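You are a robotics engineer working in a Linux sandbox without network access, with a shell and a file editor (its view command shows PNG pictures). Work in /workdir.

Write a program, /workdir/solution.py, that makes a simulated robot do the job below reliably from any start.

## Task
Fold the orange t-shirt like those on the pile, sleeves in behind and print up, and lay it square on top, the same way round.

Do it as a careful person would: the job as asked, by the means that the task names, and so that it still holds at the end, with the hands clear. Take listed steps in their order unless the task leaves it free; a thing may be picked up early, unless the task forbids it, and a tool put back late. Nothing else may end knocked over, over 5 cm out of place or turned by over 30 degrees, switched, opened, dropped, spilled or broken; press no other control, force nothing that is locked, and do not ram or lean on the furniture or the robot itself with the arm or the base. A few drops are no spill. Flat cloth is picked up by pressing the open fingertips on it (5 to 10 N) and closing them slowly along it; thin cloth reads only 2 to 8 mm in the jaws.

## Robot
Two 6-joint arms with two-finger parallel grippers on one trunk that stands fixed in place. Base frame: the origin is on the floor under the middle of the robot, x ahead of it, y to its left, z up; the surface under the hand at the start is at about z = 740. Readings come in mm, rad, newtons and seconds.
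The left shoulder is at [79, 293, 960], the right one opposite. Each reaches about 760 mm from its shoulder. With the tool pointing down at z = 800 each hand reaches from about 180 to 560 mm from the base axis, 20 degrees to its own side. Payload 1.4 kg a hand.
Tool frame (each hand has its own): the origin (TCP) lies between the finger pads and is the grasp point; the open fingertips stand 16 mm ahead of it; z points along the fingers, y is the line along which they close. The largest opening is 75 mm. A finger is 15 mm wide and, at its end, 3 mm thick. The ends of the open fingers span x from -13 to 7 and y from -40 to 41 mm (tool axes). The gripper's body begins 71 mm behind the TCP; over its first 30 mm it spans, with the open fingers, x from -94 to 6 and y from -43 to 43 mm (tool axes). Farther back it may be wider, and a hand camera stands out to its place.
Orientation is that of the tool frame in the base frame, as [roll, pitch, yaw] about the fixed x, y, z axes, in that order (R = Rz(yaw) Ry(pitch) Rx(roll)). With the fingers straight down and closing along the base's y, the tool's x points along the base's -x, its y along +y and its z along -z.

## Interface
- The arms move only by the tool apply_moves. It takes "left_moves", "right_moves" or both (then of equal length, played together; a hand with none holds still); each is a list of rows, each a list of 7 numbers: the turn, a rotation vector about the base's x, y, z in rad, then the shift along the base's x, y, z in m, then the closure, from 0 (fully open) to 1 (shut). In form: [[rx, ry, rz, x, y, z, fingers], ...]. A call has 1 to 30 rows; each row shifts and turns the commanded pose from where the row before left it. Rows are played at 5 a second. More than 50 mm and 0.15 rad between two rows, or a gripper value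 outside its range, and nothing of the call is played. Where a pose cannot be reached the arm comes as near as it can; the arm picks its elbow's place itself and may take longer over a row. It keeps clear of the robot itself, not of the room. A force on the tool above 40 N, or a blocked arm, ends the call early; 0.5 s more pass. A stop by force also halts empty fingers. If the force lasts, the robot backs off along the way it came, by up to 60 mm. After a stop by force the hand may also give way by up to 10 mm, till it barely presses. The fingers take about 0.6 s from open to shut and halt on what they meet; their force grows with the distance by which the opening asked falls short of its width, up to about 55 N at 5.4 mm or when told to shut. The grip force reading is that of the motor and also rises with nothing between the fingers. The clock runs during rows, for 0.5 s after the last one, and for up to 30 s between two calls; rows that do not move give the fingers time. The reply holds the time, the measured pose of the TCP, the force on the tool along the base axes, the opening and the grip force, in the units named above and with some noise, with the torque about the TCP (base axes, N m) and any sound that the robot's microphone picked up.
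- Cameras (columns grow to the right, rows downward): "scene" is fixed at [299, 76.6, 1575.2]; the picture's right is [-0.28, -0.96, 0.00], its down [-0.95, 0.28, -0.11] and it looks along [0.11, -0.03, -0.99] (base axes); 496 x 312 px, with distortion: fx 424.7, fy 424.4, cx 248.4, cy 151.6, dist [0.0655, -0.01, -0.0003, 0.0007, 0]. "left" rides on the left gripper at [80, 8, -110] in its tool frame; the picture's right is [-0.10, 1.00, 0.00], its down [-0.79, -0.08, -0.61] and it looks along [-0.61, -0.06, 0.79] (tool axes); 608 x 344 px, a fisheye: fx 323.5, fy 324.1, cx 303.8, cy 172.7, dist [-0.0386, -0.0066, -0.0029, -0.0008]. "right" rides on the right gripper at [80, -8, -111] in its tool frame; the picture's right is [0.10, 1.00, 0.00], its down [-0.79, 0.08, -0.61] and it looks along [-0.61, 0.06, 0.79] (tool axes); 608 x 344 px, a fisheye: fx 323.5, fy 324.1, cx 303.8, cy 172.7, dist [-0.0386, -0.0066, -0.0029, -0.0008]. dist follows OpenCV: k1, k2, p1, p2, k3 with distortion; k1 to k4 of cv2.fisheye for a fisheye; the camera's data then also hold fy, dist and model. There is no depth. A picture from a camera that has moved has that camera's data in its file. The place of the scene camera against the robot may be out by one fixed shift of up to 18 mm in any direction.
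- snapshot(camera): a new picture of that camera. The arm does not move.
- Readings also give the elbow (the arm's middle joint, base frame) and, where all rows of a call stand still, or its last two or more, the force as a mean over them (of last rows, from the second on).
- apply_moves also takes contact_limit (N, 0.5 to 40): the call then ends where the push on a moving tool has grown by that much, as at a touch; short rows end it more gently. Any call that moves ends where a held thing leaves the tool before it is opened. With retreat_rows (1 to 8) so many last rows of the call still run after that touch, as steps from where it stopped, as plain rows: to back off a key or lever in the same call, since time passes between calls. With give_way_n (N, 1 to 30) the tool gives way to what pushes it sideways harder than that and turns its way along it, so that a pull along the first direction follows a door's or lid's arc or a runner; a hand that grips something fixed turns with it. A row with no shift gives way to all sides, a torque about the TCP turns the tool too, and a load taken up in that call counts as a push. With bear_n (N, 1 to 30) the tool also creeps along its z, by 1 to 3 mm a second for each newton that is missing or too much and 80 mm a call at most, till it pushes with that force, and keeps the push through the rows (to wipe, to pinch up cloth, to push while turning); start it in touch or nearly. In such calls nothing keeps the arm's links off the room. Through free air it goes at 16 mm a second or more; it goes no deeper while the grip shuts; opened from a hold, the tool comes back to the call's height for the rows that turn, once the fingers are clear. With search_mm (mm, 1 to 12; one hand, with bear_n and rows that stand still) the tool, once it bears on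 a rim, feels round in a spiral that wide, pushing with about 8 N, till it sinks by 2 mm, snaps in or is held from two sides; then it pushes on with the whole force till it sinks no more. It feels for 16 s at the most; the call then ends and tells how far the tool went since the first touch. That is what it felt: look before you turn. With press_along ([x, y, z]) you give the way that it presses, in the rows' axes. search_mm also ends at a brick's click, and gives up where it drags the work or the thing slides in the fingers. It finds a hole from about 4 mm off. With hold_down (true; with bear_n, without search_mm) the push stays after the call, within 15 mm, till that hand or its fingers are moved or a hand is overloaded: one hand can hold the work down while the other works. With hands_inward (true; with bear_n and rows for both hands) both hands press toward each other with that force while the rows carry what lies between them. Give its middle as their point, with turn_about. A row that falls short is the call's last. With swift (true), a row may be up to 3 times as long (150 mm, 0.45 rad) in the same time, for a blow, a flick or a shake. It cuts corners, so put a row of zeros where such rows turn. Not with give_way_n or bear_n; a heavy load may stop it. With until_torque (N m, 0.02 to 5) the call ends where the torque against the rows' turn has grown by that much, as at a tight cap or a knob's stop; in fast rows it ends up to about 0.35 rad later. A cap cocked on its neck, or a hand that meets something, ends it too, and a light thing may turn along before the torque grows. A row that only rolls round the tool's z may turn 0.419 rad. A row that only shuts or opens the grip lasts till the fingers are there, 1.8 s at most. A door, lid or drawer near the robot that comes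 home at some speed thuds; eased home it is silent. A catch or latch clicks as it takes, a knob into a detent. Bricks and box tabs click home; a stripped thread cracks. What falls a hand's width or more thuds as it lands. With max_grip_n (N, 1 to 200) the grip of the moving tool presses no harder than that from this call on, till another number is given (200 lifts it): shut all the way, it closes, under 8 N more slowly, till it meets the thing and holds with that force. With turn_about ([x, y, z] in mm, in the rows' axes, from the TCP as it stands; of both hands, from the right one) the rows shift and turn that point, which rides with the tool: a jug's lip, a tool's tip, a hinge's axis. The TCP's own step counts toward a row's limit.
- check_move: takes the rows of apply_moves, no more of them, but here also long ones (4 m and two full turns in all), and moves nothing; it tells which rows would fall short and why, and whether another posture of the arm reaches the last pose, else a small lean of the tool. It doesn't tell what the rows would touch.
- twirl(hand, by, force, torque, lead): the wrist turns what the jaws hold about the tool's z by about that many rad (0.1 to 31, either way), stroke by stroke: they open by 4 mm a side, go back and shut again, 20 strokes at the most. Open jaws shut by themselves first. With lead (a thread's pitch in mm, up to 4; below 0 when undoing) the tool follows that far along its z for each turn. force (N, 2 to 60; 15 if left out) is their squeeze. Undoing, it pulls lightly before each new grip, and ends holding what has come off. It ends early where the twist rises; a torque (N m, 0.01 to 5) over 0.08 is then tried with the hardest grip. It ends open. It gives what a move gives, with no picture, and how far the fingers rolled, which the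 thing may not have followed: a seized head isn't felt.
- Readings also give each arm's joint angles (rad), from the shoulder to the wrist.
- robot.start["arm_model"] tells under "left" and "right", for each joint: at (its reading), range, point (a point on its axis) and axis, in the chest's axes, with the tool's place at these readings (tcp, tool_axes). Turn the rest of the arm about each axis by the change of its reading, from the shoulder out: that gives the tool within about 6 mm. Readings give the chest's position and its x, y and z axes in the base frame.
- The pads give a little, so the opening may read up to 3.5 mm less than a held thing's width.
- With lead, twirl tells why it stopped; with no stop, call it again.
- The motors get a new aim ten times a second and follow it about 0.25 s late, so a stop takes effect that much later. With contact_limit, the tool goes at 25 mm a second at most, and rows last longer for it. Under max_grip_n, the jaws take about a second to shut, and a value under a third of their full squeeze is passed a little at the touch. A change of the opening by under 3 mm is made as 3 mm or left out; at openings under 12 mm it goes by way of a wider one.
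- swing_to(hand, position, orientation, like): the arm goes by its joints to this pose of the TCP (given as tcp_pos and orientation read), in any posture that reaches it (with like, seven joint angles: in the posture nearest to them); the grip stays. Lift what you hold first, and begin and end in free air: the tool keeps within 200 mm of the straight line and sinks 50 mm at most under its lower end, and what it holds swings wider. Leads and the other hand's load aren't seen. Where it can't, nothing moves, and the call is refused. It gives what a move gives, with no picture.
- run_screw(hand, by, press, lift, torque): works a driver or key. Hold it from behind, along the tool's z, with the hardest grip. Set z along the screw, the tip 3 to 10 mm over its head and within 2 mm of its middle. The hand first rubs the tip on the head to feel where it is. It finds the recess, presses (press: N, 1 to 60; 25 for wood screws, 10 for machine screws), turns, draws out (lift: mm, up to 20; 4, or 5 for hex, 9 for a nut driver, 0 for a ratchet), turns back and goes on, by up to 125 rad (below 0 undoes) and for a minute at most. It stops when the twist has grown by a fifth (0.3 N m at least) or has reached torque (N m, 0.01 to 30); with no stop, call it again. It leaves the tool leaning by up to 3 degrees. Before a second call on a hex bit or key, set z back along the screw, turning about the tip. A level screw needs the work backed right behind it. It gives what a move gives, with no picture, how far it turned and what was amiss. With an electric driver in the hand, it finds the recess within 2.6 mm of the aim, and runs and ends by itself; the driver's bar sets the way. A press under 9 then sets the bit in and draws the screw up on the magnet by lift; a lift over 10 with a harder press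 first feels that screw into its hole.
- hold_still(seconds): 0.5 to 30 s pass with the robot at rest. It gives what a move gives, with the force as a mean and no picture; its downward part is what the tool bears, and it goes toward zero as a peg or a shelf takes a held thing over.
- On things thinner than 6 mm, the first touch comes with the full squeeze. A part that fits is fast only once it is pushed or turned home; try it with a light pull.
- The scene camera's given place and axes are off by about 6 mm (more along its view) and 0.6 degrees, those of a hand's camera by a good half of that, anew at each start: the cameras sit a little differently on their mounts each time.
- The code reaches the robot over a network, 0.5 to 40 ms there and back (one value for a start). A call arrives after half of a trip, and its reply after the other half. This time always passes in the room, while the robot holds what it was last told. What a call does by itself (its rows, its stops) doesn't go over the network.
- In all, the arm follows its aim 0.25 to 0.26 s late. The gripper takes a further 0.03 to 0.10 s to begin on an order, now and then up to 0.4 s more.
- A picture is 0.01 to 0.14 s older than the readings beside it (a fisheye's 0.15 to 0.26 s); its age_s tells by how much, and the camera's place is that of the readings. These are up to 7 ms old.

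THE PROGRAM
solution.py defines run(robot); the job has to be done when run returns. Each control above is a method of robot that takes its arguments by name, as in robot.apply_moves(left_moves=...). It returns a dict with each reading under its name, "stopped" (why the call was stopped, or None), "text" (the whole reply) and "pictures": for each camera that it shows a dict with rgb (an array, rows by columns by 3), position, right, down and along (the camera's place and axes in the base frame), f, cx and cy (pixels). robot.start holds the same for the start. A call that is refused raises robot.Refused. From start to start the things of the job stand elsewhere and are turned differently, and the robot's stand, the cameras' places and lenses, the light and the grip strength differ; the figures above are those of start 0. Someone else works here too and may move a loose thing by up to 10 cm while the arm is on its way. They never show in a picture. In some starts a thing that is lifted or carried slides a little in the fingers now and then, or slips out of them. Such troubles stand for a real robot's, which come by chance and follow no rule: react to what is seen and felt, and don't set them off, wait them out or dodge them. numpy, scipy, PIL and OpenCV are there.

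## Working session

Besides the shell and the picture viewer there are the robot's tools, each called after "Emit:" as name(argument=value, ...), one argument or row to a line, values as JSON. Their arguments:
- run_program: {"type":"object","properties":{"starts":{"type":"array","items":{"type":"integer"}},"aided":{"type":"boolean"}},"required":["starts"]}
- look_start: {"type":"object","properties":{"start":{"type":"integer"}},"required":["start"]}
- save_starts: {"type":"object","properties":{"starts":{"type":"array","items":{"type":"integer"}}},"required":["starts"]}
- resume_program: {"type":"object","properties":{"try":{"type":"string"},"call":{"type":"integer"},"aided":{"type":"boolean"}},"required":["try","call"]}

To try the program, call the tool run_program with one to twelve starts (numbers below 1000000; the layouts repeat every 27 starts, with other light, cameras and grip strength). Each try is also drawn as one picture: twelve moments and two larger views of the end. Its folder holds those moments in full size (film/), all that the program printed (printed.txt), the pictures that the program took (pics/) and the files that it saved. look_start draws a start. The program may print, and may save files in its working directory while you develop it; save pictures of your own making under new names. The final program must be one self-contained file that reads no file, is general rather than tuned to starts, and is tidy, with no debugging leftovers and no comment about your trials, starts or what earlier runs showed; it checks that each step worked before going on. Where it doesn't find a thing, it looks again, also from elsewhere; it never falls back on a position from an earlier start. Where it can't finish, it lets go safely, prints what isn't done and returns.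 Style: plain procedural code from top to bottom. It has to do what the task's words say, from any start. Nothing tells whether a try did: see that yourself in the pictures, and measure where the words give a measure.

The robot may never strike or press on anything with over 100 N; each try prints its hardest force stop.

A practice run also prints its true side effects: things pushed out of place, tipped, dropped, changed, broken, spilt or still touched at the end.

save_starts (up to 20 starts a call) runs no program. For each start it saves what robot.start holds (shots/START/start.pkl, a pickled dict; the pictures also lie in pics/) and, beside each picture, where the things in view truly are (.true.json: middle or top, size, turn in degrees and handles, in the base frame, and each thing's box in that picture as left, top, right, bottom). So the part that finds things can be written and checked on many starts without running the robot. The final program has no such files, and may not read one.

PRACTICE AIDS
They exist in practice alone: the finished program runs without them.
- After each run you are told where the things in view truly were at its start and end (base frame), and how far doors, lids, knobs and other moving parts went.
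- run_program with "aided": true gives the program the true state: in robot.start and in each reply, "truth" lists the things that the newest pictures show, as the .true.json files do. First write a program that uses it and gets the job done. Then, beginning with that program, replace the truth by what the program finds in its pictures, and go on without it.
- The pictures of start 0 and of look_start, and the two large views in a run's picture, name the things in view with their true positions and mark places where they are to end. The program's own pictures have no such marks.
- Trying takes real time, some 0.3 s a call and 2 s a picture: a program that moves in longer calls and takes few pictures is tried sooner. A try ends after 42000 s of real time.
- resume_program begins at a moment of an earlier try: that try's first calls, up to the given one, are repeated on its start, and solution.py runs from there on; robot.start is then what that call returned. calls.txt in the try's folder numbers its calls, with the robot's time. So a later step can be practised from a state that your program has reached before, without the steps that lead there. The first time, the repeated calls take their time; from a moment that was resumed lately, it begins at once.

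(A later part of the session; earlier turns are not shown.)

View /workdir/tmp/m.png

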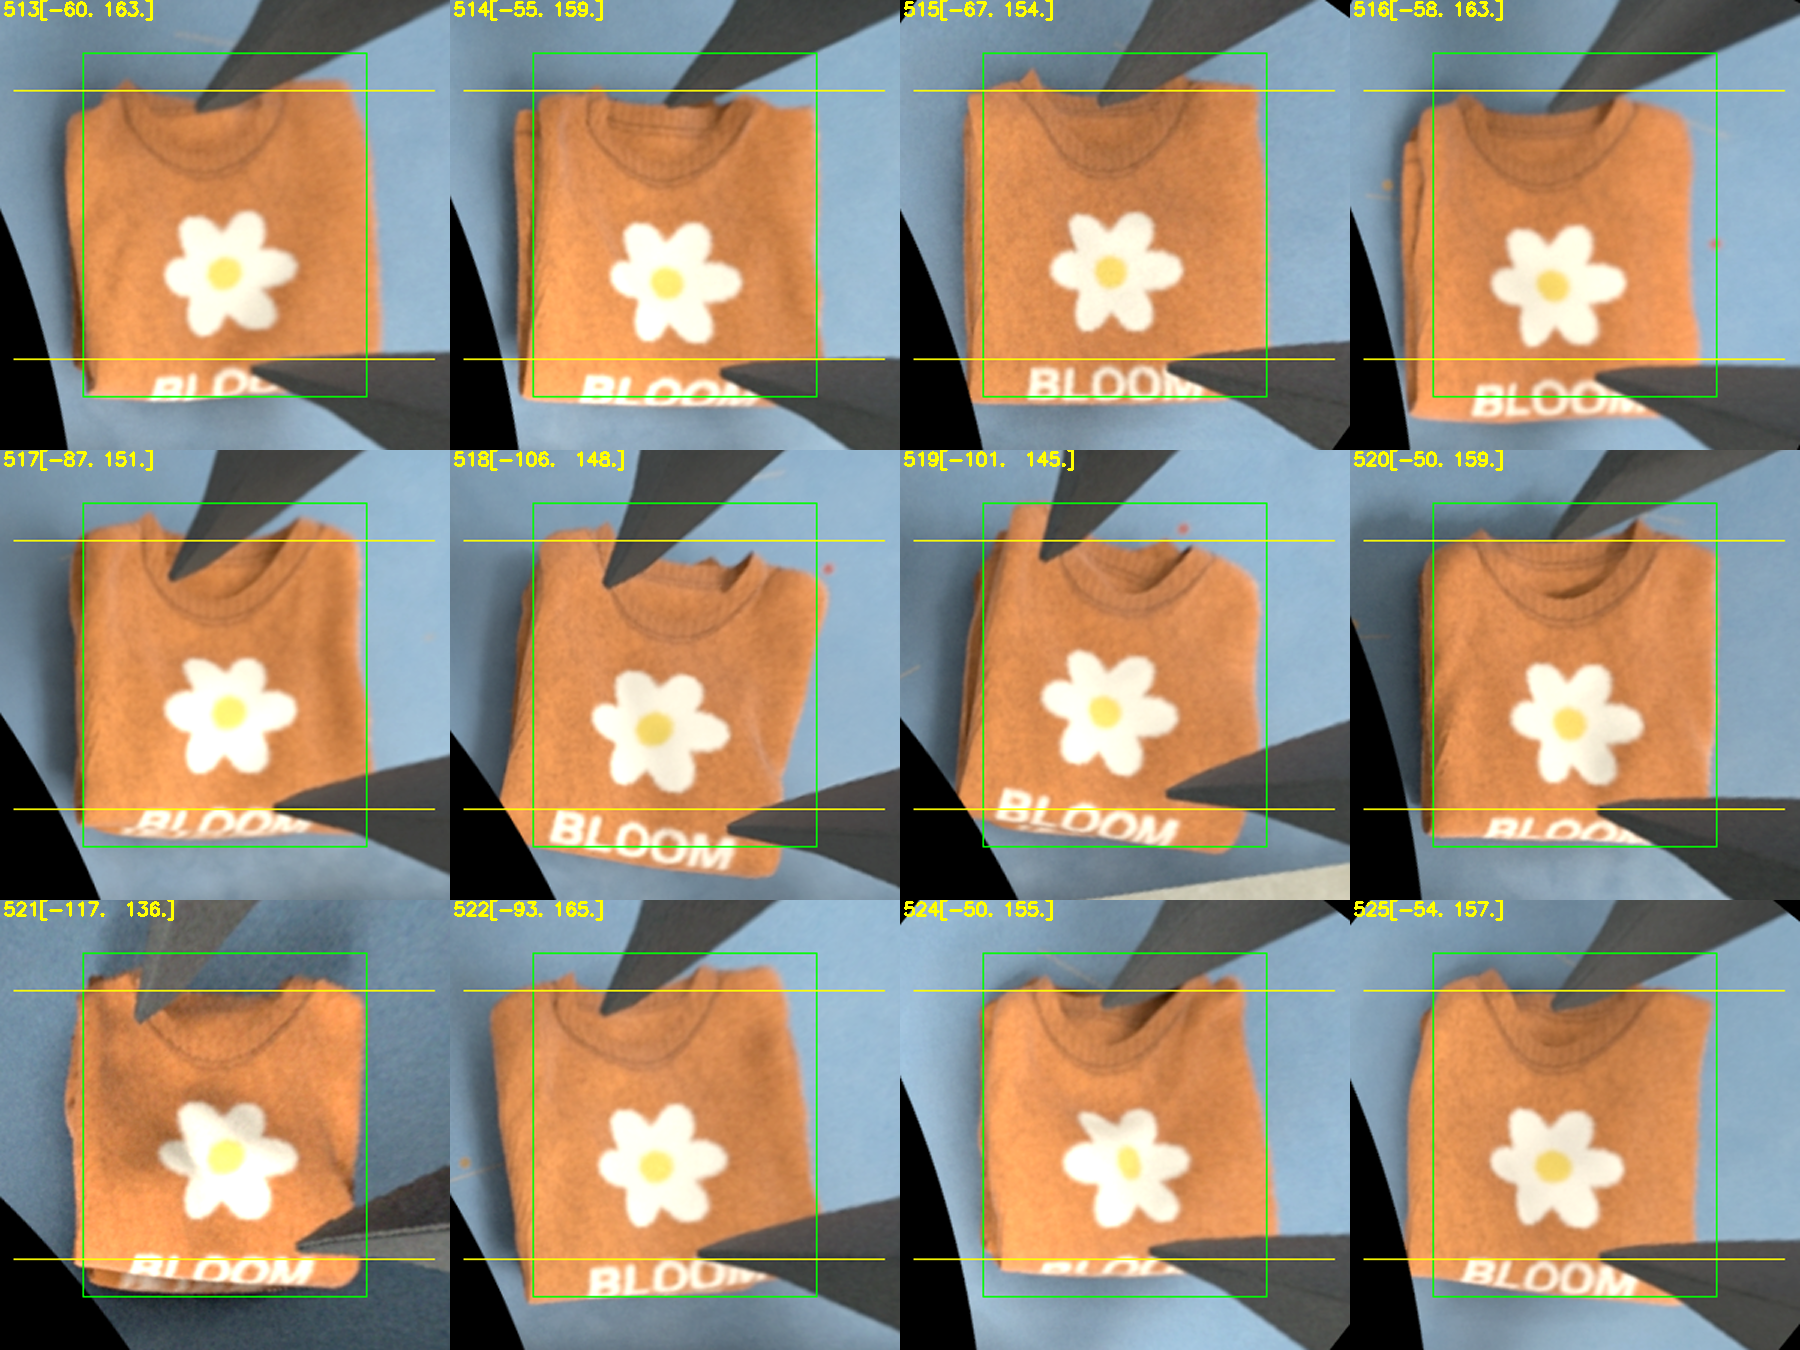

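```bash
cd /workdir/runs; grep -n "STEP putting" 051_start519/log.txt; awk '/STEP putting/{f=1} f' 051_start519/log.txt | cut -c1-220 | head -75
```

```text
238:STEP putting the pile back
306:STEP putting the pile back
372:STEP putting the pile back
STEP putting the pile back
PILE error 141 325 -39.6
 c232 shove t=290/4213 |r [365  11 875] e=[6 1 5] re=2 tilt=3 op=75.0
 c233 shove t=292/4216 |r [361  10 779] e=[ 2  0 -1] re=0 tilt=6 op=75.0
 c234 shove t=292/4218 |r [359   9 755] e=[ 0 -1  0] re=0 tilt=6 op=75.0
 c235 touch_down t=294/4221 |r [358   9 741] e=[  0   0 -14] re=0 tilt=6 op=75.0
 c236 touch_down t=295/4225 |r [359  10 737] e=[ 1  1 -4] re=0 tilt=6 op=75.0
 c237 touch_down t=297/4229 |r [359  10 737] e=[0 0 0] re=0 tilt=6 op=75.0
 c238 shove t=298/4232 |r [361   5 738] e=[ 7 27 -4] re=6 tilt=2 op=75.0
 c239 shove t=300/4294 |r [ 344 -101  740] e=[10 11 -4] re=3 tilt=5 op=75.0
 c240 shove t=302/4345 |r [ 321 -192  740] e=[-4 -9 -5] re=3 tilt=9 op=75.0
 c241 shove t=304/4391 |r [ 317 -265  741] e=[-4 -9 -2] re=2 tilt=8 op=75.0
 c242 shove t=306/4440 |r [ 318 -331  742] e=[-5 -4 -1] re=1 tilt=6 op=75.0
 c243 shove t=306/4457 |r [ 318 -331  742] e=[-5 -4 -2] re=1 tilt=7 op=75.0
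 c246 shove t=308/4486 |r [ 310 -312  754] e=[ -4 -11  -2] re=2 tilt=8 op=75.0
 c247 shove t=309/4493 |r [ 315 -304  871] e=[ 1 -3  1] re=1 tilt=7 op=75.0
 c248 look_at t=313/4504 |r [ 245 -341  984] e=[ 1  1 -2] re=1 tilt=6 op=75.0
 c251 look_at t=316/4511 |r [ 256 -311 1000] e=[ 1 -1 -1] re=1 tilt=9 op=75.0
pile [ 261.  -449.2   15.3] 0.515625
 c254 park t=318/4519 |r [ 274 -436  936] e=[-6  4  6] re=0 tilt=0 op=75.0
PILE error 1 66 -15.8
 c255 shove t=321/4525 |r [ 319 -299  867] e=[ 3 -3 -3] re=0 tilt=40 op=75.0
 c256 shove t=322/4527 |r [ 320 -297  786] e=[ 4 -1  6] re=0 tilt=40 op=75.0
 c257 shove t=323/4529 |r [ 315 -296  755] e=[0 0 0] re=0 tilt=40 op=75.0
 c258 touch_down t=324/4532 |r [ 317 -295  746] e=[ 2  0 -8] re=0 tilt=40 op=75.0
 c259 touch_down t=326/4536 |r [ 317 -295  746] e=[0 0 0] re=0 tilt=41 op=75.0
 c260 shove t=327/4540 |r [ 321 -303  746] e=[-3 24 -5] re=3 tilt=37 op=75.0
   !! stopped in row 3 (right hand): the force on the tool passed its limit at 40 N (the readings are from after the stop); the commanded pose is now the measured one
TROUBLE a move was stopped (stopped in row 3 (right hand): the force on the tool passed its limit at 40 N (the readings are from after the stop); the commanded pose is now the measured one)
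 c261 let_go t=328/4542 |l [286 436 943] e=[0 0 0] re=0 tilt=1 op=74.8 |r [ 321 -303  746] e=[0 0 0] re=0 tilt=37 op=75.0
 c262 park t=331/4548 |l [280 441 933] e=[0 1 3] re=1 tilt=1 op=74.8 |r [ 280 -439  929] e=[ 0  1 -1] re=1 tilt=0 op=75.0
 c263 look_at t=332/4552 |r [ 260 -326  987] e=[ 4 -2  0] re=1 tilt=6 op=75.0
 c266 look_at t=334/4557 |r [ 244 -322 1002] e=[ 0 -1  2] re=1 tilt=9 op=75.0
pile [ 258.7 -450.7   15.9] 0.4838709677419355
 c269 park t=337/4564 |r [ 274 -437  930] e=[-6  3  0] re=1 tilt=1 op=75.0
PILE error -2 67 -15.2
 c270 shove t=340/4569 |r [ 312 -301  868] e=[ 0 -4 -2] re=0 tilt=40 op=75.0
 c271 shove t=341/4571 |r [ 314 -293  785] e=[2 3 5] re=0 tilt=40 op=75.0
 c272 shove t=342/4573 |r [ 312 -296  753] e=[ 0  1 -2] re=0 tilt=40 op=75.0
 c273 touch_down t=343/4577 |r [ 313 -295  746] e=[ 1  0 -7] re=0 tilt=40 op=75.0
 c274 touch_down t=345/4581 |r [ 313 -296  747] e=[0 0 0] re=0 tilt=40 op=75.0
 c275 shove t=346/4587 |r [ 320 -309  746] e=[-1 18 -5] re=2 tilt=39 op=75.0
   !! stopped in row 3 (right hand): the force on the tool passed its limit at 40 N (the readings are from after the stop); the commanded pose is now the measured one
TROUBLE a move was stopped (stopped in row 3 (right hand): the force on the tool passed its limit at 40 N (the readings are from after the stop); the commanded pose is now the measured one)
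 c276 let_go t=347/4589 |l [279 441 933] e=[0 0 0] re=0 tilt=0 op=74.8 |r [ 319 -309  746] e=[0 0 0] re=0 tilt=39 op=75.0
 c277 park t=350/4599 |l [279 440 932] e=[-1  0  2] re=0 tilt=0 op=74.8 |r [ 280 -437  932] e=[0 3 2] re=0 tilt=0 op=75.0
 c278 look_at t=352/4603 |r [ 258 -328  987] e=[ 5 -3  0] re=1 tilt=6 op=75.0
 c281 look_at t=353/4608 |r [ 243 -321 1000] e=[0 1 0] re=1 tilt=9 op=75.0
pile [ 261.3 -449.5   15.7] 0.4878048780487805
 c284 park t=356/4614 |r [ 273 -437  929] e=[-7  3 -1] re=1 tilt=1 op=75.0
PILE error 1 67 -15.4
 c285 shove t=359/4618 |r [ 315 -301  869] e=[ 0 -5 -1] re=1 tilt=40 op=75.0
 c286 shove t=360/4621 |r [ 320 -293  781] e=[5 2 1] re=0 tilt=40 op=75.0
 c287 shove t=360/4623 |r [ 316 -295  754] e=[ 1  0 -1] re=0 tilt=40 op=75.0
 c288 touch_down t=362/4626 |r [ 316 -295  746] e=[ 0  0 -8] re=0 tilt=40 op=75.0
 c289 touch_down t=364/4629 |r [ 316 -295  746] e=[0 0 0] re=0 tilt=40 op=75.0
 c290 shove t=365/4631 |r [ 318 -299  747] e=[-6 27 -5] re=2 tilt=39 op=75.0
   !! stopped in row 3 (right hand): the force on the tool passed its limit at 40 N (the readings are from after the stop); the commanded pose is now the measured one
TROUBLE a move was stopped (stopped in row 3 (right hand): the force on the tool passed its limit at 40 N (the readings are from after the stop); the commanded pose is now the measured one)
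 c291 let_go t=366/4633 |l [279 440 932] e=[0 0 0] re=0 tilt=0 op=74.8 |r [ 318 -299  747] e=[0 0 0] re=0 tilt=39 op=75.0
 c292 park t=369/4639 |l [279 440 932] e=[-1  0  2] re=0 tilt=0 op=74.8 |r [ 278 -439  929] e=[-2  1 -1] re=1 tilt=1 op=75.0
 c293 look_at t=370/4642 |r [ 262 -325  989] e=[ 6 -1  2] re=1 tilt=7 op=75.0
 c296 look_at t=372/4646 |r [ 244 -321 1000] e=[2 1 0] re=1 tilt=9 op=75.0
pile [ 257.  -451.1   16. ] 0.5121951219512195
 c299 park t=375/4652 |r [ 272 -437  930] e=[-8  3  0] re=1 tilt=1 op=75.0
TROUBLE the pile does not slide as it should
 c300 let_go t=376/4654 |l [279 440 932] e=[0 0 0] re=0 tilt=0 op=74.8 |r [ 272 -437  930] e=[0 0 0] re=0 tilt=1 op=75.0
 c301 park t=377/4656 |l [280 440 930] e=[0 0 0] re=0 tilt=0 op=74.8 |r [ 280 -441  929] e=[ 0 -1 -1] re=1 tilt=0 op=75.0
STEP putting the pile back
PILE error -3 68 -15.1
 c302 shove t=379/4661 |r [ 312 -303  868] e=[ 2 -6 -2] re=0 tilt=40 op=75.0
 c303 shove t=380/4663 |r [ 311 -295  783] e=[1 2 3] re=0 tilt=40 op=75.0
 c304 shove t=381/4665 |r [ 311 -296  756] e=[1 1 1] re=0 tilt=40 op=75.0
 c305 touch_down t=383/4668 |r [ 312 -296  746] e=[  0   0 -10] re=0 tilt=40 op=75.0
 c306 touch_down t=384/4671 |r [ 312 -296  746] e=[0 0 0] re=0 tilt=40 op=75.0
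```

```bash
cd /workdir/runs; awk '/STEP drawing/{f=1} /STEP laying/{f=0} f' 051_start521/log.txt | cut -c1-220 | head -75
```

```text
STEP drawing the pile near
 c118 look_at t=156/1966 |r [ 250 -354  995] e=[-2 -1  1] re=0 tilt=3 op=75.0
 c121 look_at t=158/1970 |r [ 255 -342  995] e=[-1  0  1] re=0 tilt=3 op=75.0
pile [ 251.1 -485.3   22.7] 0.990909090909091
 c124 park t=161/1977 |r [ 278 -439  932] e=[-2  1  2] re=1 tilt=1 op=75.0
fetch -1.8894757351819464 [ 356.7 -441.2   22.7] [  80.   372.  -109.4   -9. ]
PILE error 37 -330 31.7
 c125 shove t=163/1980 |r [ 393 -570  869] e=[ 1  1 -1] re=1 tilt=6 op=75.0
 c126 shove t=164/1983 |r [ 394 -573  784] e=[ 2 -2  4] re=0 tilt=6 op=75.0
 c127 shove t=165/1984 |r [ 391 -571  754] e=[-1  0 -1] re=0 tilt=6 op=75.0
 c128 touch_down t=166/1987 |r [ 392 -572  741] e=[  1  -1 -13] re=0 tilt=6 op=75.0
 c129 touch_down t=168/1990 |r [ 391 -572  736] e=[ 0  0 -4] re=0 tilt=6 op=75.0
 c130 touch_down t=169/1993 |r [ 392 -572  736] e=[0 0 0] re=0 tilt=6 op=75.0
 c131 shove t=170/1995 |r [ 392 -568  738] e=[ 13 -26  -4] re=6 tilt=2 op=75.0
 c132 shove t=173/2000 |r [ 349 -489  739] e=[13 -8 -4] re=4 tilt=6 op=75.0
 c133 shove t=174/2006 |r [ 315 -434  736] e=[  0 -21  -8] re=5 tilt=9 op=75.0
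   !! stopped in row 6 (right hand): the force on the tool passed its limit at 40 N (the readings are from after the stop); the commanded pose is now the measured one
TROUBLE a move was stopped (stopped in row 6 (right hand): the force on the tool passed its limit at 40 N (the readings are from after the stop); the commanded pose is now the measured one)
 c134 let_go t=175/2009 |l [281 441 939] e=[0 0 0] re=0 tilt=1 op=74.5 |r [ 315 -434  736] e=[0 0 0] re=0 tilt=9 op=75.0
 c135 park t=179/2015 |l [279 441 932] e=[-1  1  2] re=1 tilt=1 op=74.5 |r [ 285 -441  929] e=[ 5 -1 -1] re=1 tilt=0 op=75.0
 c136 look_at t=180/2017 |r [ 251 -351  993] e=[-1  0  0] re=1 tilt=3 op=75.0
 c139 look_at t=183/2023 |r [ 269 -208  998] e=[-3  4  1] re=1 tilt=2 op=75.0
pile [ 220.5 -334.     1.8] 1.0
 c142 park t=186/2031 |r [ 275 -439  930] e=[-5  1  0] re=0 tilt=0 op=75.0
PILE error -2 -224 10.8
 c143 shove t=189/2035 |r [ 329 -465  871] e=[ 1 -1  1] re=1 tilt=5 op=75.0
 c144 shove t=190/2038 |r [ 332 -470  783] e=[ 5 -5  3] re=1 tilt=5 op=75.0
 c145 shove t=190/2040 |r [ 326 -463  754] e=[-2  1 -1] re=1 tilt=6 op=75.0
 c146 touch_down t=192/2043 |r [ 326 -464  741] e=[  0  -1 -13] re=0 tilt=6 op=75.0
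 c147 touch_down t=193/2046 |r [ 326 -464  736] e=[ 0  0 -5] re=0 tilt=6 op=75.0
 c148 touch_down t=195/2050 |r [ 326 -464  736] e=[0 0 0] re=0 tilt=6 op=75.0
 c149 shove t=196/2053 |r [ 328 -458  736] e=[  2 -25  -5] re=5 tilt=1 op=75.0
 c150 shove t=198/2060 |r [ 325 -361  738] e=[12  7 -3] re=4 tilt=9 op=75.0
 c151 shove t=200/2069 |r [ 306 -292  737] e=[-10  14  -2] re=3 tilt=8 op=75.0
 c152 shove t=202/2077 |r [ 310 -276  737] e=[-21 -30  -2] re=8 tilt=3 op=74.8
 c153 shove t=203/2085 |r [ 359 -177  746] e=[15 31  4] re=9 tilt=13 op=75.0
 c154 shove t=204/2088 |r [ 343 -199  739] e=[-1  9 -4] re=2 tilt=8 op=75.0
 c157 shove t=205/2095 |r [ 342 -235  757] e=[2 0 1] re=1 tilt=6 op=75.0
 c158 shove t=207/2099 |r [ 335 -236  865] e=[-5 -1 -5] re=1 tilt=6 op=75.0
 c159 look_at t=209/2105 |r [ 253  -45 1003] e=[ 3 -3  6] re=1 tilt=4 op=75.0
 c162 look_at t=211/2111 |r [254  10 999] e=[-2 -3  0] re=1 tilt=5 op=75.0
pile [246.7 -66.3  -3.7] 0.9897959183673469
 c165 park t=215/2121 |r [ 278 -432  929] e=[-2  8 -1] re=1 tilt=1 op=75.0
PILE error -16 34 5.3
 c166 shove t=219/2130 |r [373  52 875] e=[ 3 -7  5] re=1 tilt=9 op=75.0
 c167 shove t=220/2133 |r [372  62 780] e=[2 2 0] re=0 tilt=5 op=75.0
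 c168 shove t=221/2134 |r [373  64 760] e=[3 4 5] re=1 tilt=5 op=75.0
 c169 touch_down t=222/2138 |r [372  64 746] e=[ -1   0 -14] re=0 tilt=5 op=75.0
 c170 touch_down t=224/2141 |r [372  64 742] e=[ 0  0 -4] re=0 tilt=5 op=75.0
 c171 touch_down t=225/2145 |r [372  64 741] e=[0 0 0] re=0 tilt=5 op=75.0
 c172 shove t=227/2148 |r [371  47 740] e=[ 3 19 -7] re=4 tilt=3 op=75.0
 c173 shove t=228/2153 |r [367   5 739] e=[-4  0 -8] re=2 tilt=7 op=75.0
 c174 shove t=229/2157 |r [374 -15 740] e=[ 0 -8 -3] re=2 tilt=7 op=75.0
 c175 shove t=229/2160 |r [373 -17 739] e=[ -1 -10  -4] re=2 tilt=8 op=75.0
 c178 shove t=230/2165 |r [379  18 764] e=[ 1 -2  8] re=1 tilt=5 op=75.0
 c179 shove t=232/2167 |r [378  17 856] e=[ -1  -4 -14] re=2 tilt=4 op=75.0
 c180 look_at t=236/2174 |r [ 248  -23 1005] e=[5 5 8] re=1 tilt=5 op=75.0
 c183 look_at t=238/2179 |r [ 239  -32 1000] e=[-2  0  1] re=1 tilt=3 op=75.0
pile [244.1 -87.6 -12.6] 0.9910714285714286
 c186 park t=242/2188 |r [ 275 -438  930] e=[-5  2  0] re=1 tilt=1 op=75.0
PILE error -16 -6 -3.6
```

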